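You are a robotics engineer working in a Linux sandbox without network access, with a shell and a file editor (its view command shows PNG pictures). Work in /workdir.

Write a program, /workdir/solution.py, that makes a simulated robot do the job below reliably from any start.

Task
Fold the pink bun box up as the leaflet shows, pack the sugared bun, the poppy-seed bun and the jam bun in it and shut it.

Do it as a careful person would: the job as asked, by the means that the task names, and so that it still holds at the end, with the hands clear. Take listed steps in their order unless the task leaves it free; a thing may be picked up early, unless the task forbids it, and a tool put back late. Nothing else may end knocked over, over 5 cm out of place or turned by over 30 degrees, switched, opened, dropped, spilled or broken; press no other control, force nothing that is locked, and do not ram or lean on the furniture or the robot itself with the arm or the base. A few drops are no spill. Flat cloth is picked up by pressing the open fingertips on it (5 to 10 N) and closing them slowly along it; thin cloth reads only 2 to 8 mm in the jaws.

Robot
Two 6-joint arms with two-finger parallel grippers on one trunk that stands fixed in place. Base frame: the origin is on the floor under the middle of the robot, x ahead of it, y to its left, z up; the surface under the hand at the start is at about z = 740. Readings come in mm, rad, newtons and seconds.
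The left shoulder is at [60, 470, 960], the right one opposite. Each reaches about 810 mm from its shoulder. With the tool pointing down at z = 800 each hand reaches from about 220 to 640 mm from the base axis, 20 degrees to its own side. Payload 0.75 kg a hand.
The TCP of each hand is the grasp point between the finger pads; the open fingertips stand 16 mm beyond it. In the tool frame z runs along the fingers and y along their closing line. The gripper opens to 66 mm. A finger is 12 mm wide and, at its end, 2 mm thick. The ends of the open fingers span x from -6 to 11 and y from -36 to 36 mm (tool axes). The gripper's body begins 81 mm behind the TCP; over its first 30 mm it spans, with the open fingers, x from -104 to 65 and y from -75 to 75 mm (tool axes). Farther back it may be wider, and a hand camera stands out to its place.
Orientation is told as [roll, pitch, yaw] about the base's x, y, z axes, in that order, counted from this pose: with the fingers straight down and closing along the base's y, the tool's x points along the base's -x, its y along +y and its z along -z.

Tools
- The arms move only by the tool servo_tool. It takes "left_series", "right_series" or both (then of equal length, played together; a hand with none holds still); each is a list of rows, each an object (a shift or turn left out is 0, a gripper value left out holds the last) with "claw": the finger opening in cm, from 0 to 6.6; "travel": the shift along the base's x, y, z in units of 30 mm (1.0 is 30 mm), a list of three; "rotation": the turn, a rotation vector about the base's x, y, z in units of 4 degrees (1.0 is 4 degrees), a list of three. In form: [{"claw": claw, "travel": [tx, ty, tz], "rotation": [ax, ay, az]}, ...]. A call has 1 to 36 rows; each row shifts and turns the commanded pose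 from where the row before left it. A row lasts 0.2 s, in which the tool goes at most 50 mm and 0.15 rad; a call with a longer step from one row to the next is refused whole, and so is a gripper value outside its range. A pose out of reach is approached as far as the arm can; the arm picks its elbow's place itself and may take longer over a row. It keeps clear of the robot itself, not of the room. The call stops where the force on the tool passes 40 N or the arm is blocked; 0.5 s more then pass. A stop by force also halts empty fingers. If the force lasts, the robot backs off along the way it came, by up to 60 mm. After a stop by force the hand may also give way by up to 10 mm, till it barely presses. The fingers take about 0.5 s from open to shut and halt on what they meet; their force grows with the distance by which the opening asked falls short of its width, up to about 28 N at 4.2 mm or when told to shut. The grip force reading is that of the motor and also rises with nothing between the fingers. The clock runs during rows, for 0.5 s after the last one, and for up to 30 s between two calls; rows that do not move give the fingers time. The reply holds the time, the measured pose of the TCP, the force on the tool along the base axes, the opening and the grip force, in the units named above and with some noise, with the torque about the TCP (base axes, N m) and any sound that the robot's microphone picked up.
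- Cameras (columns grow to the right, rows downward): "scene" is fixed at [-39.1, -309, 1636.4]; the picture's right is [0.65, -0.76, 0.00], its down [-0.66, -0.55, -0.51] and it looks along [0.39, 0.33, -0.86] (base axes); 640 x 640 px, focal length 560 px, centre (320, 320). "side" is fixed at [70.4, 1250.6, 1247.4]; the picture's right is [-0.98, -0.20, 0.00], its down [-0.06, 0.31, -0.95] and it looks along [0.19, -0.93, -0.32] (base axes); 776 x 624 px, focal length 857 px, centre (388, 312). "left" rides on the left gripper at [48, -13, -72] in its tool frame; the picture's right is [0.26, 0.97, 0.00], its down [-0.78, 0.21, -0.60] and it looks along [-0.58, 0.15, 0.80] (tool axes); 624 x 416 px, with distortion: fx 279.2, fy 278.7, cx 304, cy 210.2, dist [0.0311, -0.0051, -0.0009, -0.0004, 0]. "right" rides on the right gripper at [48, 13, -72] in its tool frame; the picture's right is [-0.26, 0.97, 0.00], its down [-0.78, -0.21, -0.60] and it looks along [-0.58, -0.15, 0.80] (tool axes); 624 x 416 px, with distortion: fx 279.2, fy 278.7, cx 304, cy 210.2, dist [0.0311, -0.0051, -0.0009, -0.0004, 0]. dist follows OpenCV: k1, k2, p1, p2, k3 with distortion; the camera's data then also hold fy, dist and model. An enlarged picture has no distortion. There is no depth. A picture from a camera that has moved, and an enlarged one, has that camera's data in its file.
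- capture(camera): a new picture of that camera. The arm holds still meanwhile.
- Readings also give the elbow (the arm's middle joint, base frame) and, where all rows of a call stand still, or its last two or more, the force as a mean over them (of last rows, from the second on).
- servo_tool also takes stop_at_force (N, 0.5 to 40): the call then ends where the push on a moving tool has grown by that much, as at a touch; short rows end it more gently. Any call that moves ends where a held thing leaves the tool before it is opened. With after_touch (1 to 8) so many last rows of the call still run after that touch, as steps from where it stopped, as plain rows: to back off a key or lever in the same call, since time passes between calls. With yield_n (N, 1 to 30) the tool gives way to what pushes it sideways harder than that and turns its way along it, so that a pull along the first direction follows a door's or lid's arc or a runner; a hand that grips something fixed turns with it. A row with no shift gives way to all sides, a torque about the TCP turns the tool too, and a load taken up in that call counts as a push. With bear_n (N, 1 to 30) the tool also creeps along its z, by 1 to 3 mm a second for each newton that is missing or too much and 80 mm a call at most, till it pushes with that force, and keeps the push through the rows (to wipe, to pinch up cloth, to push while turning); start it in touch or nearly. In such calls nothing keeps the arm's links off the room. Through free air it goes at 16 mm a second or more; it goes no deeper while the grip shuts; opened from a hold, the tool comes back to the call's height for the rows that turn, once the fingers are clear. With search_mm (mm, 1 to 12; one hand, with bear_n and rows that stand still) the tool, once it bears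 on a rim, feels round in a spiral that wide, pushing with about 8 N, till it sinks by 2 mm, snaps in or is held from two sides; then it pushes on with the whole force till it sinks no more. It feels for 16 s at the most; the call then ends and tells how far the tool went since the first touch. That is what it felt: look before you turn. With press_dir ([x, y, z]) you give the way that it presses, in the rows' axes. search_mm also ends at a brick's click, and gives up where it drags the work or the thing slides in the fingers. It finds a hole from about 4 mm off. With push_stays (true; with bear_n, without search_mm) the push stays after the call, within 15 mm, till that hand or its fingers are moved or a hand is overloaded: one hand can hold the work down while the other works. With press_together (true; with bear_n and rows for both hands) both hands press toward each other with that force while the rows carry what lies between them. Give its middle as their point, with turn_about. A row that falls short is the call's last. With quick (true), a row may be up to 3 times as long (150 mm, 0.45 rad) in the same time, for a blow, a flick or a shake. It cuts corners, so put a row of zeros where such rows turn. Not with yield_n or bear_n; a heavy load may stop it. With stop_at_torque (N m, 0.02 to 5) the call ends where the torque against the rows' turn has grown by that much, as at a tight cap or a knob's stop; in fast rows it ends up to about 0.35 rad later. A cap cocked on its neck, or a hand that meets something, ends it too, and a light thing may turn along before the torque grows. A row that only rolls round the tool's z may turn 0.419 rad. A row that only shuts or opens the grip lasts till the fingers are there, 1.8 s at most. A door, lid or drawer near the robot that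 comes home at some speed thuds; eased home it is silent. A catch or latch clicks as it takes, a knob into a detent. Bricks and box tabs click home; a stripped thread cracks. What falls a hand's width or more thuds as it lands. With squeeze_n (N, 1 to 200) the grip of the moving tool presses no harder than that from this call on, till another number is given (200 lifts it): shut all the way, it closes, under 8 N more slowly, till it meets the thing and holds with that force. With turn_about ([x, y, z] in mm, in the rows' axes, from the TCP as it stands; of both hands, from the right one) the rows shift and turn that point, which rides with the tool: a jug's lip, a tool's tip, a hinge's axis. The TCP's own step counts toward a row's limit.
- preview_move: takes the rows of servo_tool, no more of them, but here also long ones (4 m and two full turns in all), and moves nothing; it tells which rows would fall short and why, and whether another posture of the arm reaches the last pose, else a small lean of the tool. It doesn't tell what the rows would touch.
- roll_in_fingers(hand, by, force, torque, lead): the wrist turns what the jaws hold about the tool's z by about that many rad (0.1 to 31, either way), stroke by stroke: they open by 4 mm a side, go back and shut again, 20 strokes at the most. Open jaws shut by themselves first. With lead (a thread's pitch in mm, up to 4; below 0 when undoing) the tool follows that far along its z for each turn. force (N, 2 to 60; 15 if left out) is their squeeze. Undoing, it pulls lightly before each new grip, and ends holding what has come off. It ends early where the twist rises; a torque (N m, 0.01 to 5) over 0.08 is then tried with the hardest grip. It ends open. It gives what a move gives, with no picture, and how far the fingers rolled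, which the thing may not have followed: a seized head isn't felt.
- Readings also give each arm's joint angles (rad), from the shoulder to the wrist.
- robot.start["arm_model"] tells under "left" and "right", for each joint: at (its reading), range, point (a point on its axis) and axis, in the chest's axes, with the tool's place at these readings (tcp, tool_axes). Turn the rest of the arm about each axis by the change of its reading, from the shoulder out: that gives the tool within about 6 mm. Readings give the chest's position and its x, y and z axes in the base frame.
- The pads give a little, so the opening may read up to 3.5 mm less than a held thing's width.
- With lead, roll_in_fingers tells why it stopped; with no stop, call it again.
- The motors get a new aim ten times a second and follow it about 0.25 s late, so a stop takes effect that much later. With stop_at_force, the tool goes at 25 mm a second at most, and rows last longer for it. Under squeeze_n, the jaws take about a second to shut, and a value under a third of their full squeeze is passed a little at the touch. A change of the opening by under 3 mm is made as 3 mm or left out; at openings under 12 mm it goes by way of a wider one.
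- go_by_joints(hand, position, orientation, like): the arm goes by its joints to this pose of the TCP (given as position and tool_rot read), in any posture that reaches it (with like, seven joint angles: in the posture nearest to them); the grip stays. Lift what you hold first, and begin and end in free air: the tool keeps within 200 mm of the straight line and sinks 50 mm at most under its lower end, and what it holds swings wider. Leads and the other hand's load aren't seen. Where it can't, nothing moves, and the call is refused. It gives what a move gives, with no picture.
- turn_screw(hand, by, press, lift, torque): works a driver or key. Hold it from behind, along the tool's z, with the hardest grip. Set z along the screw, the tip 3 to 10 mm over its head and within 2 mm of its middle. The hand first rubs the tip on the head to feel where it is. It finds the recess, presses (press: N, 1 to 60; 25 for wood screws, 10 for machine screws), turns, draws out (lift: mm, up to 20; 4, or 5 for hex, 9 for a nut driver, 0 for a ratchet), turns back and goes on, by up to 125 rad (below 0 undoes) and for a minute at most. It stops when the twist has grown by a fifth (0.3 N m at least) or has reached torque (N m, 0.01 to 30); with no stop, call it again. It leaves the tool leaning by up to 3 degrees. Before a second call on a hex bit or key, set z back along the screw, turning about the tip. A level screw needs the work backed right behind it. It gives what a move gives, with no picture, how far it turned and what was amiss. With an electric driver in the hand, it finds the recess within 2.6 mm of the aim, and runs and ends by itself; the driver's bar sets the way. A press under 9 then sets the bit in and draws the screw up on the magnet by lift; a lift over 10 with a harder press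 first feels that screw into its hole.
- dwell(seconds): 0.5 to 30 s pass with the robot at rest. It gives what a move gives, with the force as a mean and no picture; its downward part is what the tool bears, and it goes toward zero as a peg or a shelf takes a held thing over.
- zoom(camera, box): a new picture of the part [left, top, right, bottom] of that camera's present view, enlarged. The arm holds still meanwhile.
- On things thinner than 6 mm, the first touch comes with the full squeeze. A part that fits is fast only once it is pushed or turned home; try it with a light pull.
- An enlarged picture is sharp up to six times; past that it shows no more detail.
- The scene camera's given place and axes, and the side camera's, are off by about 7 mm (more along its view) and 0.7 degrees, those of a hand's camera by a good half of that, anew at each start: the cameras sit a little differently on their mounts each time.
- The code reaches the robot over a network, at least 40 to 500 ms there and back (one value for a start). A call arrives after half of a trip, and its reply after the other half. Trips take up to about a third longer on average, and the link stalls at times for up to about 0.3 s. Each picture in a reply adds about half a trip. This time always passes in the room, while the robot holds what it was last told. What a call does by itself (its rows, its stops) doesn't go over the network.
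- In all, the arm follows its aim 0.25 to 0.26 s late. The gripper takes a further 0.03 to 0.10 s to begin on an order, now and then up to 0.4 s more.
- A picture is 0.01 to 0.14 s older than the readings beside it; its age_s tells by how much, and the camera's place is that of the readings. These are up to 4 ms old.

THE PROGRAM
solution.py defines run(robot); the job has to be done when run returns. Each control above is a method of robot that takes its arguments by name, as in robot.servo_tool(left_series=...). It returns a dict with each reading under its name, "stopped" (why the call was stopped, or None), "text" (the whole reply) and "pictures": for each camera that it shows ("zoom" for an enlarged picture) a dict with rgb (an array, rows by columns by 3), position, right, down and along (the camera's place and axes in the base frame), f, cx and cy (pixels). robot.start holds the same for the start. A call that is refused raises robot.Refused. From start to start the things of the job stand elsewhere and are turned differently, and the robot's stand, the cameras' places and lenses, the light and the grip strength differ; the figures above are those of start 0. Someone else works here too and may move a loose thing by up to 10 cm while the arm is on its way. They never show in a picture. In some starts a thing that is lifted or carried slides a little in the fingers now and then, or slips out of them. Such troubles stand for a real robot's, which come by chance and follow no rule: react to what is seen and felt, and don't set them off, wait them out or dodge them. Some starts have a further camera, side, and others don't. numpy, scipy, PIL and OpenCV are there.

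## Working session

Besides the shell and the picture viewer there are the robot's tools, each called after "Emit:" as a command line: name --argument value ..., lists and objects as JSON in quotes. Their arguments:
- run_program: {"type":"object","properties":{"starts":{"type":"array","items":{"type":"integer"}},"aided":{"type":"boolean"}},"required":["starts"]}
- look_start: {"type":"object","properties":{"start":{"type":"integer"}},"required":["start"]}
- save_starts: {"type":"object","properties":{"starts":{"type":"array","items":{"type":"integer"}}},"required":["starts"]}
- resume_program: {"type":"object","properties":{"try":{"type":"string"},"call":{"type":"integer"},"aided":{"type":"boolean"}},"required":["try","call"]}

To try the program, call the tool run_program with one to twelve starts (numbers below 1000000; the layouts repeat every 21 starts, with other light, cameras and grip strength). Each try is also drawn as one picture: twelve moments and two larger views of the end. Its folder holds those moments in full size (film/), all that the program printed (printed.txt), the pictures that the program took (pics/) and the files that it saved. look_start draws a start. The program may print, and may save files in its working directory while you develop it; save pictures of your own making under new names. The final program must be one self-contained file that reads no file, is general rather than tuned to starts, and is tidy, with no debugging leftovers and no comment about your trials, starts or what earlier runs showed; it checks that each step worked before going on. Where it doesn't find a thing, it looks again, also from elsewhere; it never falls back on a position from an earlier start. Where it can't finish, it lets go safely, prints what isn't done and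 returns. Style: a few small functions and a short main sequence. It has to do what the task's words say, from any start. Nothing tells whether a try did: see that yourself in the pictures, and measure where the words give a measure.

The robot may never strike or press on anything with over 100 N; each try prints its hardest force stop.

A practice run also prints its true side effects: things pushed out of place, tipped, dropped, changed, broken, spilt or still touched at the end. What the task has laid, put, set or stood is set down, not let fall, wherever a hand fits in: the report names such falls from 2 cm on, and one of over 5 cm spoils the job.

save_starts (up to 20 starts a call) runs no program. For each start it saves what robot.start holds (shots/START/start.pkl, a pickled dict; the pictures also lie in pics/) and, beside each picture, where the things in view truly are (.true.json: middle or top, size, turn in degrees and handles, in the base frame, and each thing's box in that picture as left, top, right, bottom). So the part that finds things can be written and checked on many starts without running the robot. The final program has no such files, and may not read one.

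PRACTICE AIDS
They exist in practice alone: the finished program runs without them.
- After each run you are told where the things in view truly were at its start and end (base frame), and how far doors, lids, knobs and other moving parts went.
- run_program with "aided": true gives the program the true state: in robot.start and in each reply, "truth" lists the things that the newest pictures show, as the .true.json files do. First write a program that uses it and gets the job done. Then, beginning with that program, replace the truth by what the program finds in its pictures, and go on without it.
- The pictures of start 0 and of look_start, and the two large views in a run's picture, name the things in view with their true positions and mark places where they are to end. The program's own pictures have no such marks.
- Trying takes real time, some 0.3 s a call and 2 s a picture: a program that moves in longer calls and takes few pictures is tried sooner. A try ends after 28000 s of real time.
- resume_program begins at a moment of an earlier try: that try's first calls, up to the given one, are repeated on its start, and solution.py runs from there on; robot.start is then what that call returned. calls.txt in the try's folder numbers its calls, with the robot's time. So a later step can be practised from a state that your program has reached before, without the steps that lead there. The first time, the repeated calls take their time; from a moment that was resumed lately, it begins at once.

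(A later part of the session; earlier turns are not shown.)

```bash
cd /workdir && cat dev/eye.py dev/bun.py
```

```text
# ---------------------------------------------------------------- the box

# The blank's own frame: u runs from the front wall to the lid, v to the left.
# Each panel: parent, a point of its crease, the way it extends from there, and its outline (for v >= 0).
MIDDLE_PANELS = {
    'base': (None, (0, 0), (1, 0), [(53.5, 0), (53.5, 105.7), (-53.5, 105.7), (-53.5, 0)]),
    'front': ('base', (-53.5, 0), (-1, 0), [(-53.5, 0), (-53.5, 103.5), (-114.7, 103.5), (-114.7, 10.6), (-111, 9.9),
                                            (-107.3, 7.5), (-104.9, 4), (-104.1, 0)]),
    'back': ('base', (53.5, 0), (1, 0), [(115.4, 0), (115.4, 103.5), (53.5, 103.5), (53.5, 0)]),
    'lid': ('back', (115.4, 0), (1, 0), [(220, 0), (220, 98), (115.4, 98), (115.4, 0)]),
    'tuck': ('lid', (220, 0), (1, 0), [(276, 0), (276, 73), (274.4, 80.5), (269.5, 87), (262.5, 91.3), (255, 93),
                                       (220, 93), (220, 0)]),
}
SIDE_PANELS = {
    'wing': ('lid', 98, [(215, 98), (195.5, 150.6), (162.3, 150.6), (149, 142.6), (137.5, 133.5), (128.2, 123.5),
                         (121.8, 113.5), (118.9, 106), (117, 98)]),
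    'back ear': ('back', 103.5, [(113.4, 103.5), (112, 126.5), (97.5, 151.8), (61, 151.8), (55.3, 148.5), (55.3, 103.5)]),
    'front ear': ('front', 103.5, [(-55.3, 103.5), (-55.3, 148.5), (-61, 151.8), (-97.5, 151.8), (-112, 126.5),
                                   (-113.4, 103.5)]),
    'outer': ('base', 105.7, [(53.8, 105.7), (53.8, 167.8), (-53.8, 167.8), (-53.8, 105.7)]),
    'top': ('outer', 167.8, [(51, 167.8), (51, 172.9), (-51, 172.9), (-51, 167.8)]),
    'inner': ('top', 172.9, [(50.8, 172.9), (48, 231), (38, 231), (36.5, 232.8), (20, 232.8), (18, 231), (-18, 231),
                             (-20, 232.8), (-36.5, 232.8), (-38, 231), (-48, 231), (-50.8, 172.9)]),
}
SIDES = {'left': 1, 'right': -1}
CARD = 1.8


def panel_table():
    panels = {name: (parent, vec(*at, 0), vec(*out, 0), np.array(half + [(u, -v) for u, v in half[-2:0:-1]], float))
              for name, (parent, at, out, half) in MIDDLE_PANELS.items()}
    for side, s in SIDES.items():
        for name, (parent, v, outline) in SIDE_PANELS.items():
            parent = parent if parent in MIDDLE_PANELS else f'{side} {parent}'
            panels[f'{side} {name}'] = parent, vec(0, v * s, 0), vec(0, s, 0), (np.array(outline) * [1, s])[::s]
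    return panels


PANELS = panel_table()
NAMES = list(PANELS)
CREASES = NAMES[1:]


def outline_samples(spacing=4.0):
    """Points along all panels' outlines: their panel, place and outward direction."""
    samples = []
    for index, (_, _, _, outline) in enumerate(PANELS.values()):
        for a, b in zip(outline, np.roll(outline, -1, 0)):
            count = max(1, int(np.linalg.norm(b - a) / spacing))
            out = unit(vec(b[1] - a[1], a[0] - b[0], 0))
            samples += [(index, np.r_[a + (b - a) * (k + 0.5) / count, 0], out) for k in range(count)]
    return [np.array(column) for column in zip(*samples)]


def panel_masks():
    masks = np.zeros((len(PANELS), 600, 600), np.uint8)
    for mask, (_, _, _, outline) in zip(masks, PANELS.values()):
        cv2.fillPoly(mask, [np.round((outline + 300) * 8).astype(np.int32)], 1, shift=3)
    return masks.astype(bool)


EDGE_PANEL, EDGE_POINT, EDGE_OUT = outline_samples()
MASKS = panel_masks()
FACE_CELLS = np.argwhere(MASKS[:, ::12, ::12])
FACE_PANEL, FACE_POINT = FACE_CELLS[:, 0], (FACE_CELLS[:, ::-1] * 12.0 - 300) * [1, 1, 0]


class Box:
    """The box at a place (x, y, heading) with its creases folded by the given angles."""

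    def __init__(self, place, angles):
        self.place, self.angles = np.array(place, float), dict(angles)
        self.R, self.origin = about(UP, place[2]), vec(place[0], place[1], TABLE)
        self.u, self.v = self.R[:, 0], self.R[:, 1]
        frames = {'base': (self.R, self.origin + UP * CARD / 2)}
        for name in CREASES:
            parent, at, out, _ = PANELS[name]
            turn, (R, p) = rotation(vec(out[1], -out[0], 0) * np.radians(self.angles[name])), frames[parent]
            frames[name] = R @ turn, p + R @ (at - turn @ at)
        self.turns, self.shifts = (np.array(column) for column in zip(*frames.values()))

    def at(self, u, v, height=0.0):
        return self.origin + self.R @ vec(u, v, height)

    def on(self, panel, u, v, off=0.0):
        index = NAMES.index(panel)
        return self.shifts[index] + self.turns[index] @ vec(u, v, off)

    def folded(self, angles):
        return Box(self.place, {**self.angles, **angles})

    def points(self, panels, flat):
        return np.einsum('nij,nj->ni', self.turns[panels], flat) + self.shifts[panels]

    def surface(self):
        return np.vstack([self.points(EDGE_PANEL, EDGE_POINT), self.points(FACE_PANEL, FACE_POINT)])

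    def hits(self, eye, rays):
        """The nearest panel that each ray meets, or -1."""
        eyes, rays = np.einsum('kji,kj->ki', self.turns, eye - self.shifts), rays @ self.turns
        far = -eyes[:, None, 2] / np.where(np.abs(rays[..., 2]) > 1e-9, rays[..., 2], 1e-9)
        cell = np.clip(eyes[:, None, :2] + rays[..., :2] * far[..., None] + 300.5, 0, 599).astype(int)
        far = np.where(MASKS[np.arange(len(PANELS))[:, None], cell[..., 1], cell[..., 0]] & (far > 0), far, np.inf)
        return np.where(np.isfinite(far.min(0)), far.argmin(0), -1)


# ---------------------------------------------------------------- seeing

class Picture:
    """A picture with its lens, the camera's place as told, and maps of what is pink and what is the robot."""

    def __init__(self, data, camera, arm=None):
        self.camera, self.rgb = camera, data['rgb']
        self.f, self.centre = vec(data['f'], data.get('fy', data['f'])), vec(data['cx'], data['cy'])
        self.dist = np.array(data.get('dist', [0] * 5), float)
        U, _, V = np.linalg.svd(np.array([data['right'], data['down'], data['along']]).T)
        self.told = np.array(data['position'], float), U @ V
        self.q, self.reading = (arm.q, arm.reading) if arm else (None, None)
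        self.colour = cv2.GaussianBlur(self.rgb.astype(np.float32), (0, 0), 0.7)
        self.grey = self.colour.mean(2)
        self.pink = (self.colour[..., 0] - self.colour[..., 1]) / (self.grey + 15)
        dark = ((self.grey < 58) & (self.pink < 0.2)).astype(np.uint8)
        self.dark = cv2.dilate(cv2.morphologyEx(dark, cv2.MORPH_OPEN, np.ones((4, 4))), np.ones((3, 3)))
        self.card = np.pad(np.where(self.dark, 0, np.where(self.pink > 0.13, 1, -1)), 1)

    def project(self, points, view):
        d = (points - view[0]) @ view[1]
        x, y = np.moveaxis(d[..., :2] / np.maximum(d[..., 2:], 10), -1, 0)
        k1, k2, p1, p2, _ = self.dist
        r = np.minimum(x * x + y * y, 3)
        gain = 1 + k1 * r + k2 * r * r
        return self.centre + self.f * np.stack([x * gain + 2 * p1 * x * y + p2 * (r + 2 * x * x),
                                                y * gain + p1 * (r + 2 * y * y) + 2 * p2 * x * y], -1)

    def rays(self, pixels, view):
        K = np.array([[self.f[0], 0, self.centre[0]], [0, self.f[1], self.centre[1]], [0, 0, 1]])
        flat = cv2.undistortPoints(np.asarray(pixels, float).reshape(-1, 1, 2), K, self.dist)[:, 0]
        return unit(np.c_[flat, np.ones(len(flat))] @ view[1].T)

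    def shows_card(self, points, view):
        """For each point: 1 where the picture is pink, -1 where it is not, 0 where it does not tell."""
        cell = np.clip(self.project(points, view) + 1.5, 0, vec(*self.card.shape[::-1]) - 1).astype(int)
        return self.card[cell[..., 1], cell[..., 0]]

    def across(self, points, along, outward, view):
        """Where edge points show, and the outward normals of their edges in the picture."""
        pixels = self.project(points, view)
        normals = unit(self.project(points + along, view) - pixels)[:, ::-1] * [1, -1]
        return pixels, normals * np.sign(((self.project(points + outward, view) - pixels) * normals).sum(1))[:, None]

    def steps(self, image, pixels, normals, span):
        """How much the image falls at each half pixel along the normals, and where the robot is in the way."""
        offsets = np.arange(-span - 3, span + 3.01, 0.5)
        where = np.moveaxis((pixels[:, None] + normals[:, None] * offsets[:, None])[..., ::-1], -1, 0)
        kernel = -np.exp(-(np.arange(-6, 7) / 3) ** 2 / 2) * np.arange(-6, 7)
        fall = cv2.filter2D(map_coordinates(image, where, order=1, mode='nearest'), -1, kernel[None] / kernel[:6].sum())
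        hidden = cv2.dilate(map_coordinates(self.dark, where, order=0, cval=1), np.ones((1, 13)))
        return offsets[6:-6], fall[:, 6:-6], hidden[:, 6:-6] > 0


def strongest(offsets, strength):
    """The offset and height of each row's peak, the nearer ones preferred."""
    best = np.clip(np.argmax(strength * (1 - 0.5 * (offsets / offsets[-1]) ** 2), 1), 1, len(offsets) - 2)
    a, b, c = (strength[np.arange(len(best)), best + k] for k in (-1, 0, 1))
    return offsets[best] + 0.25 * np.clip((a - c) / np.minimum(a - 2 * b + c, -1e-6), -2, 2), b


def finger_edges(width):
    """Points on the edges of the two fingers in the tool's frame, with directions along and out of them."""
    edges = []
    for s in (1, -1):
        inner, outer = vec(-1.07, s * width / 2, 16), vec(8.7, s * (width / 2 + 2.3), 16)
        edges += [(inner + vec(k, 0, 0), vec(1, 0, 0), vec(0, -s, 1)) for k in np.linspace(1.5, 8.3, 5)]
        for start, along, out in ((inner, vec(-0.359, s * 0.098, -1), vec(-1, -s, 0)),
                                  (outer, vec(0.201, s * 0.43, -1), vec(1, s * 0.3, 0))):
            edges += [(start + along * k, along, out) for k in np.linspace(2, 30, 10)]
    return [np.array(column) for column in zip(*edges)]


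# One estimate holds the errors of both arms and the scene camera, the present picture's own error, and the box.
ERRORS = {'left': slice(0, 18), 'right': slice(18, 36), 'scene': slice(36, 42)}
SHAKE, PLACE, FOLDS = slice(42, 48), slice(48, 51), slice(51, 67)
ARM_DOUBT = [25] * 6 + [8, 8, 8, 4, 4, 4] + [5, 5, 5, 4, 4, 4]


class Eyes:
    """Keeps the estimate up to date from the edges seen in pictures."""

    def __init__(self, hands):
        self.hands, self.robot = hands, hands.robot
        self.x = np.zeros(67)
        self.P = np.diag(vec(*ARM_DOUBT, *ARM_DOUBT, 12, 12, 12, 8, 8, 12, *[1] * 6, 10, 10, 3, *[0.3] * 16) ** 2)

    @property
    def box(self):
        return self.box_of(self.x)

    @staticmethod
    def box_of(x):
        return Box(x[PLACE], zip(CREASES, x[FOLDS]))

    def forget(self, part, doubt, value=None):
        self.P[part, :] = self.P[:, part] = 0
        index = np.arange(len(self.x))[part]
        self.P[index, index] = np.square(doubt)
        if value is not None:
            self.x[part] = value

    def expect(self, crease, angle, doubt):
        self.forget(FOLDS.start + CREASES.index(crease), doubt, angle)

    def loosen(self, shift, turn):
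        self.P[PLACE, PLACE] += np.diag(vec(shift, shift, turn) ** 2)

    def shoot(self, camera):
        return Picture(self.robot.capture(camera=camera)['pictures'][camera], camera, self.hands.arms.get(camera))

    def view(self, picture, x=None, mount_only=False):
        """The true place and axes of the picture's camera."""
        x = self.x if x is None else x
        error, (p, R) = x[ERRORS[picture.camera]].reshape(-1, 6), picture.told
        own = error[-1] + (0 if mount_only else x[SHAKE])
        p, R = p + R @ own[3:], R @ rotation(own[:3] / 1000)
        if picture.q is None or mount_only:
            return p, R
        shift, turn = self.hands.arms[picture.camera].correction(picture.q, error)
        return picture.reading[0] + shift + turn @ (p - picture.reading[0]), turn @ R

    def fit(self, match, free, spans):
        """Bring the estimate into line with matched edges. Gives it, its covariance and the remaining misses."""
        x, free = self.x.copy(), np.concatenate([np.arange(len(self.x))[part] for part in free])
        for span in spans:
            misses = match(x, span)
            miss, J = misses(x), []
            for i in free:
                J.append((misses(x + 0.1 * (np.arange(len(x)) == i)) - miss) / 0.1)
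            J, noise = np.array(J).T, 0.6 + span / 4
            target, step = J @ (x - self.x)[free] - miss, (x - self.x)[free]
            for _ in range(6):
                weight = 1 / (noise ** 2 + (target - J @ step) ** 2 * 2) / 2
                H = J.T @ (J * weight[:, None])
                gain = self.P[:, free] @ np.linalg.inv(np.eye(len(free)) + H @ self.P[np.ix_(free, free)])
                x = self.x + gain @ (J.T @ (weight * target))
                step = (x - self.x)[free]
        P = self.P - gain @ H @ self.P[free]
        return x, (P + P.T) / 2, target - J @ step

    def adopt(self, x, P):
        self.x, self.P = x, P
        for name, arm in self.hands.arms.items():
            arm.error = x[ERRORS[name]].reshape(3, 6)

    def find_fingers(self, picture, width):
        """The outline of the fingers tells how the camera sits on the hand."""
        p, R = picture.reading
        points, along, out = (column @ R.T for column in finger_edges(width))

        def match(x, span):
            pixels, normals = picture.across(points + p, along, out, self.view(picture, x, True))
            offsets, fall, _ = picture.steps(np.minimum(picture.grey, 150), pixels, normals, span)
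            found, height = strongest(offsets, -fall)
            seen, targets = height > 8, pixels + normals * found[:, None]
            return lambda y: ((picture.project(points + p, self.view(picture, y, True)) - targets) * normals).sum(1)[seen]

        mount = ERRORS[picture.camera].stop
        x, P, miss = self.fit(match, [slice(mount - 6, mount)], (30, 20, 10, 5, 3, 3))
        if (np.abs(miss) < 1).sum() < 30:
            return False
        self.adopt(x, P)
        return True

    def outline(self, picture, x):
        """The box's edge points that stand against the background, on whichever face lies outermost."""
        box, view = self.box_of(x), self.view(picture, x)
        turns = box.turns[EDGE_PANEL]
        points, out = box.points(EDGE_PANEL, EDGE_POINT), np.einsum('nij,nj->ni', turns, EDGE_OUT)
        pixels, normals = picture.across(points, np.cross(turns[..., 2], out), out, view)
        face = np.sign(((picture.project(points + turns[..., 2], view) - pixels) * normals).sum(1))
        keep = np.flatnonzero(((pixels > 0) & (pixels < picture.grey.shape[::-1])).all(1) & ((points - view[0]) @ view[1][:, 2] > 30))
        if len(keep):
            margin = (1.5 + 1.5 * picture.f[0] / np.linalg.norm(points - view[0], axis=1))[keep, None] * normals[keep]
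            inside, beyond = (box.hits(view[0], picture.rays(pixels[keep] + k * margin, view)) for k in (-1, 1))
            keep = keep[(inside == EDGE_PANEL[keep]) & (beyond < 0)]
        flat = EDGE_POINT[keep] + face[keep, None] * UP * CARD / 2
        return EDGE_PANEL[keep], flat, picture.project(box.points(EDGE_PANEL[keep], flat), view), normals[keep]

    def track(self, picture, spans=(24, 16, 10, 6, 3, 3)):
        """Fit the box's outline. Tells whether enough of it was found where it should be."""
        self.forget(SHAKE, vec(1.5, 1.5, 1.5, 0.4, 0.4, 0.4), 0)
        self.shown = 0

        def match(x, span):
            panels, flat, pixels, normals = self.outline(picture, x)
            if not len(panels):
                return lambda y: np.zeros(1)
            offsets, fall, hidden = picture.steps(picture.pink, pixels, normals, span)
            found, height = strongest(offsets, fall * ~hidden)
            free = ~hidden[:, len(offsets) // 2]
            seen, self.shown = free & (height > 0.08), free.sum()
            panels, flat, targets, normals = panels[seen], flat[seen], (pixels + normals * found[:, None])[seen], normals[seen]
            return lambda y: ((picture.project(self.box_of(y).points(panels, flat), self.view(picture, y)) - targets) * normals).sum(1)

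        x, P, miss = self.fit(match, [ERRORS[picture.camera], SHAKE, PLACE, FOLDS], spans)
        self.good = (np.abs(miss) < 1.5).sum()
        if self.good < max(30, 0.6 * self.shown):
            return False
        self.adopt(x, P)
        return True

    def search(self, pictures, reach, turn):
        """Try the box, folded as it is, at all places within reach of the estimate, and keep the best."""
        box, probes = self.box, []
        for picture in pictures:
            view = self.view(picture)
            points = np.vstack([box.points(EDGE_PANEL, EDGE_POINT + EDGE_OUT * k)[::7] for k in (-14, 14)])
            points = points[points[:, 2] > TABLE - 2]
            expected = np.where(box.hits(view[0], points - view[0]) >= 0, 1, -1)
            probes.append((picture, view, (points - box.origin) @ box.R, expected))
        best = box.place
        for reach, step, turn, notch in ((reach, 16, turn, 8), (16, 4, 8, 2)):
            shifts = np.mgrid[-reach:reach + 1:step, -reach:reach + 1:step, 0:1].reshape(3, -1).T + vec(*best[:2], TABLE)
            scores = {}
            for heading in best[2] + np.arange(-turn, turn + 1, notch):
                score = 0
                for picture, view, points, expected in probes:
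                    seen = picture.shows_card(shifts[:, None] + points @ about(UP, heading).T, view)
                    score = score + (seen + 0.5 * np.abs(seen)) @ expected
                scores[(*shifts[score.argmax(), :2], heading)] = score.max()
            best = vec(*max(scores, key=scores.get))
        self.forget(PLACE, vec(12, 12, 4), best)

    def gauge(self, pictures, crease):
        """Try all angles of a crease against what is pink; the present estimate has the benefit of the doubt."""
        box = self.box
        angles = box.angles[crease] + np.arange(-168, 169, 8)
        angles = angles[(angles > -8) & (angles < 180)]
        boxes = [box.folded({crease: angle}) for angle in angles]
        moving = np.flatnonzero(np.abs(boxes[0].turns - boxes[-1].turns).sum((1, 2))[EDGE_PANEL] > 0.1)
        moving = moving[::len(moving) // 20]
        points = np.vstack([each.points(EDGE_PANEL[moving], (EDGE_POINT - EDGE_OUT * 6)[moving]) for each in boxes])
        score = -np.abs(angles - box.angles[crease]) / 4
        for picture in pictures:
            view = self.view(picture)
            seen = picture.shows_card(points, view)
            score += [seen[each.hits(view[0], points - view[0]) >= 0].sum() for each in boxes]
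        if abs(angles[score.argmax()] - box.angles[crease]) > 10:
            self.expect(crease, angles[score.argmax()], 8)


BUN_RADIUS, BUN_HEIGHT, PLATTER = 25.5, 24, 10
BUN_CELL = 1.5
BUN_GRID = np.moveaxis(np.mgrid[180:760:BUN_CELL, -560:240:BUN_CELL, 0:1][..., 0], 0, -1)
NEIGHBOURS = (np.mgrid[-26:27, -26:27].T @ [1, 1j]).T * BUN_CELL


def ring(inner, outer):
    weights = np.clip(np.minimum(abs(NEIGHBOURS) - inner, outer - abs(NEIGHBOURS)) / BUN_CELL + 0.5, 0, 1)
    return weights / weights.sum()


class Plan:
    """A picture laid out over the table, to find buns that stand at a given height. Each map has a value for each cell."""

    def __init__(self, picture, view, floor):
        self.picture, self.view, self.floor = picture, view, floor
        yellow = (picture.colour[..., 1] - picture.colour[..., 2]) / (picture.grey + 15)
        self.tan = np.clip((yellow - np.median(yellow[(picture.grey > 90) & (picture.pink < 0.1)]) - 0.05) / 0.12, 0, 1)

    def laid_out(self, image, height):
        """The image as it lies on a level above the floor, and where that level is seen."""
        points = BUN_GRID + UP * (self.floor + height)
        pixels = self.picture.project(points, self.view).astype(np.float32)
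        seen = cv2.remap(self.picture.dark, pixels, None, cv2.INTER_NEAREST, borderValue=1) == 0
        seen &= (points - self.view[0]) @ self.view[1][:, 2] > 30
        return cv2.remap(np.float32(image), pixels, None, cv2.INTER_LINEAR), np.float32(seen)

    @staticmethod
    def ring_mean(image, seen, *radii):
        """The mean of what is seen on a ring round each cell, and how much of that ring is seen."""
        total, part = (cv2.filter2D(each, -1, ring(*radii), borderType=cv2.BORDER_CONSTANT) for each in (image * seen, seen))
        return total / np.maximum(part, 0.05), part

    def rims(self):
        """From afar, a bun shows a tan rim with nothing tan round it."""
        crust, seen = self.laid_out(self.tan, BUN_HEIGHT / 2)
        rim = self.ring_mean(crust, seen, BUN_RADIUS - 3.5, BUN_RADIUS)[0]
        crust = self.laid_out(self.tan, 5)[0] * self.laid_out(self.tan, BUN_HEIGHT - 5)[0]
        close = self.ring_mean(crust, seen, BUN_RADIUS + 0.5, BUN_RADIUS + 5.5)[0]
        beyond, part = self.ring_mean(crust, seen, BUN_RADIUS + 6, BUN_RADIUS + 11)
        return np.maximum(rim - close - beyond * 2.5, 0) * np.clip(part * 3 - 1.3, 0, 1)

    def circles(self):
        """From close above, a bun shows a round outline."""
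        image, seen = self.laid_out(np.log(cv2.GaussianBlur(self.picture.colour, (0, 0), 1) + 20), BUN_HEIGHT / 2 + 3)
        slope = cv2.Sobel(image, -1, 0, 1) + 1j * cv2.Sobel(image, -1, 1, 0)
        edge = (slope ** 2).sum(2) / ((abs(slope) ** 2).sum(2) + 0.06) * seen
        circle = ring(BUN_RADIUS - 2, BUN_RADIUS + 2.5) * np.exp(2j * np.angle(NEIGHBOURS))
        return cv2.filter2D(edge.real, -1, circle.real) + cv2.filter2D(edge.imag, -1, circle.imag)

    def tops(self):
        """The buns differ by their tops: white, brown, or with a red spot."""
        brown = self.ring_mean(*self.laid_out(self.tan, BUN_HEIGHT - 1), 12, 17)[0]
        red = self.ring_mean(*self.laid_out((self.picture.pink > 0.5) & (self.tan < 0.5), BUN_HEIGHT - 1), -2, 15)[0]
        jam = np.minimum(red / 0.2, 1)
        return {'sugared': np.clip(2 - 5 * brown, 0, 2) * (1 - jam), 'poppy-seed': brown * (1 - jam), 'jam': jam}

    def best(self, fit):
        return BUN_GRID[np.unravel_index(fit.argmax(), fit.shape)] + UP * (self.floor + BUN_HEIGHT / 2)
```

```bash
cd /workdir && cat dev/lid.py dev/main.py; cat dev/dbg.py; cat lg.sh tr.sh
```

```text
# ---------------------------------------------------------------- packing

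# Each bun's place in the box, with the hand's pitch and its lean away from the nearer side wall.
BUN_PLACES = {'sugared': (15, 56, 18, 16), 'poppy-seed': (15, -56, 18, -15), 'jam': (-3, 0, 12, 3)}
BUN_DEPTH = 6


def find_buns(rig, wanted):
    """Look over the table from one place after another until the wanted buns have been seen."""
    found = {}
    for tip in LOOKOUTS['right']:
        rig.station('right', vec(*tip))
        for camera in ('right', 'scene'):
            picture = rig.eyes.shoot(camera)
            plan = Plan(picture, rig.eyes.view(picture), TABLE + PLATTER)
            rims = plan.rims()
            for kind, top in plan.tops().items():
                if (rims * top).max() > 0.4:
                    found.setdefault(kind, plan.best(rims * top))
            if all(kind in found for kind in wanted):
                return found
    raise Trouble('a bun is not to be seen')


def see_bun(rig, kind, centre):
    """Where the bun is, seen from close above, or None if it is not about there."""
    picture = rig.eyes.shoot('right')
    plan = Plan(picture, rig.eyes.view(picture), centre[2] - BUN_HEIGHT / 2)
    fit = plan.circles() * (plan.tops()[kind] > 0.3) * (np.linalg.norm(BUN_GRID[..., :2] - centre[:2], axis=2) < 30)
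    return plan.best(fit) if fit.max() > 0.5 else None


def bun_pose(centre, ahead, pitch, lean=0):
    R = aim(between(between(-UP, np.cross(UP, ahead), lean), ahead, pitch), -ahead)
    return Pose(centre + R[:, 2] * BUN_DEPTH, R, 66)


def bun_route(box, kind, grasp):
    """From a grasp, low over the table and round the lid's wing, to the bun's place in the box."""
    u, v, pitch, lean = BUN_PLACES[kind]
    tilt = np.hypot(lean, pitch - np.degrees(np.arccos(-grasp.R[2, 2])))
    down = bun_pose(box.at(u, v, CARD + BUN_HEIGHT / 2 + 1 + 18 * sind(tilt)), vec(1, 0, 0), pitch, lean)
    lifted = grasp.moved(UP * 12).drawn_back(28)
    aside = lifted.moved((0, min(0, box.origin[1] - 250 - lifted.tip[1]), 0))
    over = [Pose(tip, down.R) for tip in (box.origin + (25, -250, 50), box.origin + (-8, -175, 88), box.at(u - 16, v, 88))]
    route = [grasp.moved(UP * 12), lifted, aside, *over, down.drawn_back(50), down.drawn_back(14), down]
    return [pose.moved(claw=0) for pose in route]


def choose_grasp(rig, kind, buns):
    """Where the box has to stand, and the hand's heading and pitch, for the most room round a bun."""
    rim = np.array([between(vec(24, 0, 0), vec(0, 24, 0), angle) + UP * 6 for angle in range(0, 360, 20)])
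    others = [centre + rim for other, centre in buns.items() if other != kind]
    box, options = Box(rig.packing_place, rig.box.angles), []
    for shift in (0, 130):
        walls = box.surface() + vec(0, shift, 0)
        for yaw, pitch in product(range(-70, 36, 15), (5, 12, 18, 25, 32, 38)):
            grasp = bun_pose(buns[kind], about(UP, yaw)[:, 0], pitch)
            path = [grasp, *bun_route(box, kind, grasp)]
            near = [grasp, grasp.drawn_back(80), *(path[2].toward(path[3], part) for part in (0, 0.3, 0.6))]
            room = min(min(pose.clearance(walls) - 6, pose.clearance(np.vstack([walls, *others])), 10) for pose in near)
            merit = room - abs(pitch - BUN_PLACES[kind][2]) / 5 - abs(yaw - 10) / 40 - shift / 40
            options.append((merit, path, box.place + (0, shift, 0), (about(UP, yaw)[:, 0], pitch)))
    options.sort(key=lambda option: -option[0])
    return options[rig.first_in_reach('right', (option[1] for option in options))][2:]


def set_down(rig, pose):
    """Lower the bun until it stands, open the fingers a little and draw them out."""
    arm = rig.arms['right']
    rig.move({'right': pose}, step=3)
    rig.hands.grip('right', min(arm.width + 10, 66))
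    rig.move({'right': [arm.goal.drawn_back(25), arm.goal.drawn_back(70).moved(UP * 15)]}, step=10)


def deliver(rig, kind, grasp):
    """Carry the gripped bun into the box; if the box is not as it should be, take it back."""
    way = bun_route(Box(rig.packing_place, rig.box.angles), kind, grasp)[:4]
    rig.move({'right': way}, step=15, turn=5)
    try:
        arrange(rig, carry, rig.packing_place, (10, 10, 5))
        way += bun_route(rig.box, kind, grasp)[4:6]
        rig.move({'right': way[4:]}, step=15, turn=5)
        rig.locate('right')
    except Trouble:
        rig.move({'right': way[::-1]}, step=15, turn=5)
        set_down(rig, grasp.moved(claw=0))
        raise
    route = bun_route(rig.box, kind, grasp)
    rig.hands.settle({'right': route[5:-1]}, step=10)
    set_down(rig, route[-1])


def pack_bun(rig, kind):
    buns, arm = find_buns(rig, [kind]), rig.arms['right']
    if (np.abs((buns[kind] - rig.box.origin) @ rig.box.R)[:2] < (40, 90)).all():
        return
    place, hand = choose_grasp(rig, kind, buns)
    arrange(rig, carry, place, (8, 8, 4))
    grasp = bun_pose(buns[kind], *hand)
    rig.travel('right', grasp.drawn_back(50).moved(UP * 10), 20, bun_route(Box(rig.packing_place, rig.box.angles), kind, grasp))
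    centre = see_bun(rig, kind, buns[kind])
    if centre is None:
        raise Trouble(f'the {kind} bun was moved')
    grasp = bun_pose(centre, *hand)
    rig.hands.settle({'right': [grasp.drawn_back(35), grasp]}, step=10)
    rig.hands.grip('right', 0, 3.5)
    rig.hands.wait(1)
    if arm.width < 38:
        raise Trouble(f'the {kind} bun is not in the fingers')
    deliver(rig, kind, grasp)
    rig.move({'right': arm.goal.moved(claw=66)})
    packed = see_bun(rig, kind, rig.box.at(*BUN_PLACES[kind][:2], CARD + BUN_HEIGHT / 2))
    rig.move({'right': Pose(rig.box.at(-18, -190, 110), arm.goal.R)}, step=35)
    if packed is None:
        raise Trouble(f'the {kind} bun is not in the box')


# ---------------------------------------------------------------- shutting

LID_BACK, LID_TILT = -6, 52
# The lid's and the tuck's angles while the tuck is led in behind the front wall.
TUCK_IN = [(LID_TILT, angle) for angle in (*range(0, 114, 14), 118)] + [(56, 118), (60, 118), (64, 116), (68, 112)]


def wing_path(box, side):
    out, lid = box.v * SIDES[side], box.turns[NAMES.index('lid')]
    hinge = box.on('lid', 115.4 + 70, 98 * SIDES[side])
    return roll_path(hinge, out, lid[:, 2], between(-lid[:, 0], -out, 80), lid[:, 0], 42)


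def lid_clamp(box, side, angle, along=70, across=70, off=2):
    """The jaws have the lid between them, coming from one side."""
    box = box.folded({'lid': angle})
    return Pose(box.on('lid', 115.4 + along, across * SIDES[side], off), wing_path(box, side)[0].R, 0)


def roll_wing(rig, side):
    path = wing_path(rig.box, side)
    rig.approach(side, path[0].drawn_back(45), 20, path + [lid_clamp(rig.box, side, angle) for angle in (0, 30, 60)])
    path = wing_path(rig.box, side)
    rig.hands.settle({side: path[0]})
    rig.move({side: path[1:]}, step=10)


def take_right_wing(rig, lid, push):
    """Lay the right wing against the lid and keep both in the jaws."""
    roll_wing(rig, 'right')
    rig.hands.grip('right', 0)
    rig.move({'right': lid_clamp(rig.box, 'right', lid).moved(push=-UP * push)})
    rig.eyes.expect('right wing', 172, 2)


def fold_wings(rig):
    """Each hand steadies the lid while the other folds a wing. The right hand keeps its hold."""
    def steady(angle):
        return lid_clamp(rig.box, 'left', angle, 92, 84, 0)

    rig.approach('left', steady(rig.box.angles['lid']).drawn_back(85).moved(claw=50), 20, wing_path(rig.box, 'left'))
    rig.hands.settle({'left': steady(rig.box.angles['lid']).moved(claw=40)})
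    rig.hands.grip('left', 0)
    rig.move({'left': [steady(LID_BACK), steady(LID_BACK).moved(push=-UP * 6)]}, step=5)
    rig.eyes.expect('lid', LID_BACK, 3)
    take_right_wing(rig, LID_BACK, 6)
    rig.let_go('left', 40, 85)
    roll_wing(rig, 'left')
    rig.hands.wait(4)
    goal, box = rig.arms['left'].goal, rig.box
    rig.move({'left': [goal.moved(-box.u * 15, 50), *(goal.moved(box.v * far - box.u * 24, 66) for far in (20, 90))]}, step=10)
    rig.check('left', 'left wing', 96, 70)


def tuck_pose(box, lid, tuck, gap=0):
    """The shut fingers touch the tuck's outer face."""
    box, R = box.folded({'lid': lid, 'tuck': tuck}), aim(between(-UP, box.u, 11), -box.u)
    normal = -box.turns[NAMES.index('tuck')][:, 2]
    return Pose(box.on('tuck', 220 + 38, -10, -CARD / 2 - gap - 4.9 * abs(normal @ R[:, 0])), R, 0, -normal * tuck / 50)


def lead_tuck_in(rig):
    """The right hand brings the lid down while the left bends the tuck in behind the front wall."""
    box = rig.box
    rig.move({'right': [lid_clamp(box, 'right', angle) for angle in np.linspace(box.angles['lid'], LID_TILT, 5)]}, step=8, turn=4)
    rig.eyes.expect('lid', LID_TILT - 1, 3)
    rig.eyes.expect('back', 91, 1)
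    rig.eyes.loosen(6, 3)
    rig.approach('left', tuck_pose(box, LID_TILT, 0, 25).moved(UP * 20), 20, [tuck_pose(box, *row) for row in TUCK_IN])
    box = rig.box
    for lid, tuck in TUCK_IN:
        pose = tuck_pose(box, lid, tuck)
        rig.move({'left': pose, 'right': lid_clamp(box, 'right', lid).moved(push=-pose.push)}, step=8, turn=4)
    rig.move({'left': [pose.moved(-box.u * 15), pose.moved(UP * 60 - box.u * 25), lid_press(box, lid, 50)],
              'right': rig.arms['right'].goal.moved()}, step=12)
    rig.eyes.expect('lid', lid - 1, 3)
    rig.eyes.expect('tuck', 105, 5)
    rig.eyes.loosen(8, 4)
    rig.locate('left')


def lid_press(box, lid, gap=0, push=0):
    box, R = box.folded({'lid': lid}), aim(between(-UP, box.u, 11), -box.u)
    return Pose(box.on('lid', 115.4 + 88, 0, -CARD / 2 - gap), R, 0, -UP * push)


def press_lid(rig):
    """The left hand takes the lid over from the right and presses it shut."""
    box = rig.box
    rig.move({'left': lid_press(box, box.angles['lid'], 1)}, step=8)
    rig.hands.grip('right', 12)
    rig.move({'right': rig.arms['right'].goal.drawn_back(90)}, step=8)
    for lid, push in ((72, 0), (78, 1), (84, 2), (89, 3), (90, 5), (90, 8)):
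        rig.move({'left': lid_press(box, lid, 0, push)}, step=4)
    rig.hands.wait(10)
    rig.move({'left': [lid_press(box, 90, 5), lid_press(box, 90, 80), lid_press(box, 90, 90).moved(claw=66)]}, step=10)
    rig.hands.wait(5)
    for crease in ('tuck', 'left wing', 'right wing'):
        rig.eyes.expect(crease, 92, 1)
    rig.eyes.loosen(4, 2)
    rig.check('left', 'lid', 90, 84)


# ---------------------------------------------------------------- the job

FIRST_EDGES = ['right inner', 'right back ear', 'front', 'left back ear']


def lift_edges(rig):
    for crease in FIRST_EDGES:
        if not raised(rig.box, crease):
            arrange(rig, drag, rig.flat_place, (6, 6, 3) if crease == FIRST_EDGES[0] else (15, 30, 8))
            pinch_up(rig, crease)


def fold_front(rig):
    arrange(rig, drag, rig.flat_place, (25, 30, 12))
    sweep_over(rig, 'left', 'front', 158, 8, SWEEP_LEANS)


def steady_box(rig, side):
    """Put the box where the work on one of its sides can be done; the left side is worked with the right wall held."""
    if side == 'right':
        arrange(rig, carry, np.maximum(rig.flat_place, (360, 196, 0)), (17, 14, 6))
    else:
        arrange(rig, carry, rig.packing_place, (12, 12, 6))
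        take_wall(rig, 'right', 'right', 18)


def fold_back_ear(rig, side):
    steady_box(rig, 'right')
    sweep_over(rig, side, f'{side} back ear', 163, 1, SWEEP_LEANS[2:])


def fold_front_ear(rig, side):
    steady_box(rig, side)
    if side == 'right':
        take_wall(rig, 'left', 'front', 10)
    roll_ear(rig, side)


def crease_side(rig, side):
    steady_box(rig, side)
    pinch_up(rig, f'{side} inner')
    if side == 'right':
        hold(rig, 'left', 8)
    if rig.box.angles[f'{side} inner'] < 65:
        crease_inner(rig, side)
    crease_outer(rig, side)


def close_side(rig, side):
    steady_box(rig, side)
    if side == 'right':
        raise_back(rig)
    lock_wall(rig, side)


def shut_lid(rig):
    arrange(rig, carry, rig.packing_place, (15, 15, 7))
    if rig.box.angles['left wing'] < 60:
        fold_wings(rig)
    else:
        take_right_wing(rig, rig.box.angles['lid'], 0)
    lead_tuck_in(rig)
    press_lid(rig)


def steps():
    """Each step: what it does, how, and the creases that it works on."""
    yield 'find the blank and the buns', survey, None
    yield 'lift the edges of the flaps', lift_edges, FIRST_EDGES
    yield 'fold the front wall up', fold_front, ['front']
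    for side in SIDES:
        yield f'fold the {side} back ear in', partial(fold_back_ear, side=side), [f'{side} back ear']
    for side, also in (('right', ['back']), ('left', [])):
        wall = [f'{side} outer', f'{side} inner']
        yield f'fold the {side} front ear in', partial(fold_front_ear, side=side), [f'{side} front ear']
        yield f'crease the {side} side', partial(crease_side, side=side), wall
        yield f'lock the {side} wall', partial(close_side, side=side), [*also, *wall, f'{side} top']
    for kind in BUN_PLACES:
        yield f'pack the {kind} bun', partial(pack_bun, kind=kind), []
    yield 'shut the lid', shut_lid, ['lid', 'tuck', 'left wing', 'right wing']


def withdraw(rig):
    """Get both hands clear, whatever they were doing."""
    for name in (*SIDES, *SIDES):
        try:
            rig.park(name)
        except (Trouble, rig.robot.Refused):
            continue


def attempt(rig, step, creases):
    """Do a step; after trouble, withdraw, look at the box afresh and try again. Tells whether it worked."""
    rig.trouble = None
    for _ in range(5):
        try:
            if rig.trouble and creases is not None:
                rig.review(creases)
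            step(rig)
            rig.park(*SIDES)
            return True
        except (Trouble, rig.robot.Refused) as trouble:
            rig.trouble = trouble
            withdraw(rig)
    return False


def run(robot):
    rig, job = Rig(robot), list(steps())
    for index, (_, step, creases) in enumerate(job):
        if not attempt(rig, step, creases):
            print(f'Stopped: {rig.trouble}. Not done: ' + ', '.join(text for text, *_ in job[index:]) + '.')
            return
    print('The box is folded, packed and shut.')


# ---------------------------------------------------------------- dev only
import pickle, time, sys, base64, traceback
from PIL import Image
np.set_printoptions(precision=0, suppress=True, linewidth=220)
LOG = open('log.txt', 'w'); TRACE = open('trace.txt', 'w')
def trace(*a): print(*a, file=TRACE, flush=True)
def log(*a): print(*a, file=LOG, flush=True); trace(*a)
QUIET = ('.png', 'stops so far', 'stopped in row', 'taken', 'joints allow', 'of its own')
SHORT = {'front wall': 'front', 'back wall': 'back', 'tuck flap': 'tuck'}
def ab(k): return ''.join(w[0] for w in k.split()) if ' ' in k else k
class Spy:
    def __init__(s, robot):
        s._r = robot; s.start = robot.start; s.Refused = robot.Refused; s.truth = {}; s.n = 0; s.calls = 0; s.t = 0; s.fresh = []; s.note(robot.start)
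    def note(s, r):
        s.t = r.get('time', s.t)
        if 'truth' in r: s.fresh = []
        for t in r.get('truth', []):
            if t['name'] in ('bun platter', 'sugared bun', 'poppy-seed bun', 'jam bun') and t['name'] in s.truth and np.linalg.norm(vec(*t['centre']) - s.truth[t['name']]['centre']) > 3 and (t['name'] == 'bun platter' or s.calls < 550): log('  MOVED', s.calls, t['name'], vec(*s.truth[t['name']]['centre']), vec(*t['centre']))
            k = t['name'].replace('pink bun box', '').strip() or 'box'
            k = SHORT.get(k, k).replace('outer wall', 'outer').replace('wall top', 'top').replace('inner wall', 'inner').replace('lid wing', 'wing')
            s.truth[k] = t; s.fresh.append(k)
        for l in r.get('text', '').split('\n'):
            if l.strip() and not l.startswith(('left_', 'right_', 'time', 'chest', 'truth', '[', '{')) and not any(w in l for w in QUIET) or any(w in l.lower() for w in ('click', 'sound', 'hear')): log('  TEXT', s.t, l[:200])
        if r.get('stopped'): (trace if 'as much as was asked' in r['stopped'] else log)('  STOP', s.calls, str(r['stopped'])[11:90], *(vec(*r[n + '_wrist_force']) for n in SIDES))
        if 'left_position' in r: s.last = r
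        return r
    def __getattr__(s, k):
        def f(**kw):
            s.calls += 1
            return s.note(getattr(s._r, k)(**kw))
        return f
    def folds(s):
        b = s.truth.get('box')
        if not b: return ''
        return f"{vec(*b['centre'])} {b['yaw'] + 90:.0f} t{b['tilt']:.0f} " + ' '.join(f"{ab(k)}{'' if k in s.fresh else '?'}={s.truth[k]['now']:.0f}" for k in CREASES if k in s.truth and abs(s.truth[k]['now']) > 1.5)
    def save(s, name, rgb):
        s.n += 1; Image.fromarray(rgb).save(f'v{s.n:02d}_{name}.png')
    def snap(s, name, p, half=200, cam='scene'):
        c = s.capture(camera=cam)['pictures'][cam]
        d = np.array(p) - c['position']; z = d @ c['along']; k = half * c['f'] / z; Hh, W = c['rgb'].shape[:2]
        u, v = c['cx'] + c['f'] * (d @ c['right']) / z, c['cy'] + c['f'] * (d @ c['down']) / z
        b = [int(max(0, u - k)), int(max(0, v - k * .75)), int(min(W, u + k)), int(min(Hh, v + k * .75))]
        s.save(name, s.zoom(camera=cam, box=b)['pictures']['zoom']['rgb'])
def overlay(E, pic):
    im = pic.rgb.copy(); box = E.box; view = E.view(pic)
    for i, (_, _, _, o) in enumerate(PANELS.values()):
        P = box.points(np.full(len(o), i), np.c_[o, np.zeros(len(o))])
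        if ((P - view[0]) @ view[1][:, 2]).min() > 20: cv2.polylines(im, [np.round(pic.project(P, view) * 8).astype(np.int32)], True, (0, 255, 255), 1, cv2.LINE_AA, 3)
    return im
def where():
    f = sys._getframe(2); out = []
    while f and f.f_code.co_name != 'attempt':
        if f.f_code.co_name not in ('g', '<listcomp>'): out.append(f.f_code.co_name)
        f = f.f_back
    return '<'.join(out[:3])
RIG = [None]
def errs(rig):
    T = rig.robot.truth; b = rig.box
    if 'box' not in T: return str(b.place) + ' ' + ' '.join(f'{ab(k)}={a:.0f}' for k, a in b.angles.items() if abs(a) > 3)
    return f"err{b.place - vec(*T['box']['centre'][:2], T['box']['yaw'] + 90)} " + ' '.join(f"{ab(k)}{a - T[k]['now']:+.0f}" for k, a in b.angles.items() if k in rig.robot.fresh and abs(a - T[k]['now']) > 3.5)
def st(tag, hs):
    rig = RIG[0]; b = rig.box; out = []
    for h in hs:
        a = rig.arms[h]; p = a.pose()
        out.append(f"{h[0]} tip{(p.tip - b.origin) @ b.R} off{(p.tip - a.goal.tip) @ b.R} F{a.force @ b.R} w{a.width}")
    trace(f' {rig.robot.calls} {tag}', *out, '|', rig.robot.folds())
def wrap(cls, name, after):
    f = getattr(cls, name)
    def g(self, *a, **kw):
        r = f(self, *a, **kw); after(self, r, where(), *a); return r
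    setattr(cls, name, g)
wrap(Hands, 'move', lambda s, r, w, paths: st(w, paths))
wrap(Hands, 'grip', lambda s, r, w, name, *a: st('grip<' + w, [name]))
def after_track(s, r, w, pic, *a):
    (trace if r else log)(f'   {s.robot.calls} look<{w}', pic.camera, r, s.good, '/', s.shown, errs(RIG[0]))
    if not r and s.robot.n < 12: s.robot.save(f'{s.robot.calls}{pic.camera}', overlay(s, pic))
wrap(Eyes, 'track', after_track)
wrap(Eyes, 'search', lambda s, r, w, *a: log('   search<' + w, s.box.place, errs(RIG[0])))
_init = Trouble.__init__
def t_init(self, *a):
    _init(self, *a); self.where = where()
Trouble.__init__ = t_init
_withdraw = withdraw
def withdraw(rig):
    e = sys.exc_info()[1]; log('  TROUBLE', rig.robot.calls, getattr(e, 'where', 'REFUSED'), str(e)[:150], '|', rig.robot.folds()); TROUBLES.append(e)
    if len(TROUBLES) < 4: rig.robot.snap('trouble', rig.box.at(0, 0, 70), 260)
    if len(TROUBLES) > MAX_TROUBLES: raise SystemError('too many')
    _withdraw(rig)
_see = see_bun
def see_bun(rig, kind, centre):
    r = _see(rig, kind, centre); T = rig.robot.truth.get(kind + ' bun'); t = vec(*T['centre']) if T else 0
    log('   bun', kind, t, 'coarse', centre - t, 'fine', None if r is None else r - t, 'inbox', (t - rig.box.origin) @ rig.box.R); return r
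TROUBLES = []; MAX_TROUBLES = 4; UNTIL = None; RESUME = None; AFTER = lambda rig: None
def checkpoint(rig, i):
    state = dict(i=i, calls=rig.robot.calls, eyes={k: v for k, v in vars(rig.eyes).items() if k not in ('hands', 'robot')}, truth=rig.robot.truth, last={k: v for k, v in rig.robot.last.items() if k != 'pictures'},
                 rig={k: v for k, v in vars(rig).items() if k not in ('hands', 'robot', 'arms', 'move', 'eyes', 'trouble')},
                 arms={n: {**vars(a), 'goal': vars(a.goal)} for n, a in rig.arms.items()})
    pickle.dump(state, open(f'ck_{i}.pkl', 'wb'))
def run(robot):
    robot = Spy(robot); first = 0
    if RESUME: state = pickle.loads(base64.b64decode(RESUME)); robot.start = state['last']
    rig = RIG[0] = Rig(robot)
    if RESUME:
        first = state['i'] + 1
        vars(rig.eyes).update(state['eyes']); vars(rig).update(state['rig']); rig.locked |= {s for s, k in (('right', 7), ('left', 10)) if first > k}; robot.calls = state['calls']; robot.truth = state['truth']
        for n, a in rig.arms.items(): vars(a).update(state['arms'][n]); a.goal = Pose(**a.goal)
    try:
        for i, (text, step, creases) in enumerate(steps()):
            if i < first: continue
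            if not attempt(rig, step, creases): log('FAILED', i, text); break
            log(f'OK {i} c={robot.calls} t={robot.t:.0f}', robot.folds(), '|', errs(rig), *([rig.flat_place, rig.packing_place] if i == 0 else [])); checkpoint(rig, i)
            if i == UNTIL: break
        AFTER(rig)
    except Exception:
        log(traceback.format_exc()[-600:] if not isinstance(sys.exc_info()[1], SystemError) else 'GAVE UP')
#!/bin/bash
# lg.sh [runnumber]: logs of all starts of a run; only the last OK line of each streak
r=${1:-$(ls runs | sort | tail -1 | cut -c1-3)}
for d in runs/${r}*; do echo "## $d"; sed -E 's/ +/ /g; s/\.([] ])/\1/g; s/\[ /[/g; s/-0([] ])/0\1/g' $d/log.txt | grep -v "${X:-zzzz}" | awk -v all=${A:-0} '/^OK/&&!all{l=$0;next}{if(l)print l;l="";print}END{if(l)print l}' | cut -c1-${W:-190}; done
#!/bin/bash
# tr.sh runfolder fromcall tocall
sed -E 's/ +/ /g; s/\.([] ])/\1/g; s/\[ /[/g; s/-0([] ])/0\1/g' runs/$1/trace.txt | awk -v a=$2 -v b=$3 '{if($1+0>0)c=$1+0} c>=a&&c<=b' | grep -v "${X:-<travel\|<park\|station}" | sed -E "s/ (${D:-zz})\??=-?[0-9]+//g" | cut -c1-${W:-220}
```

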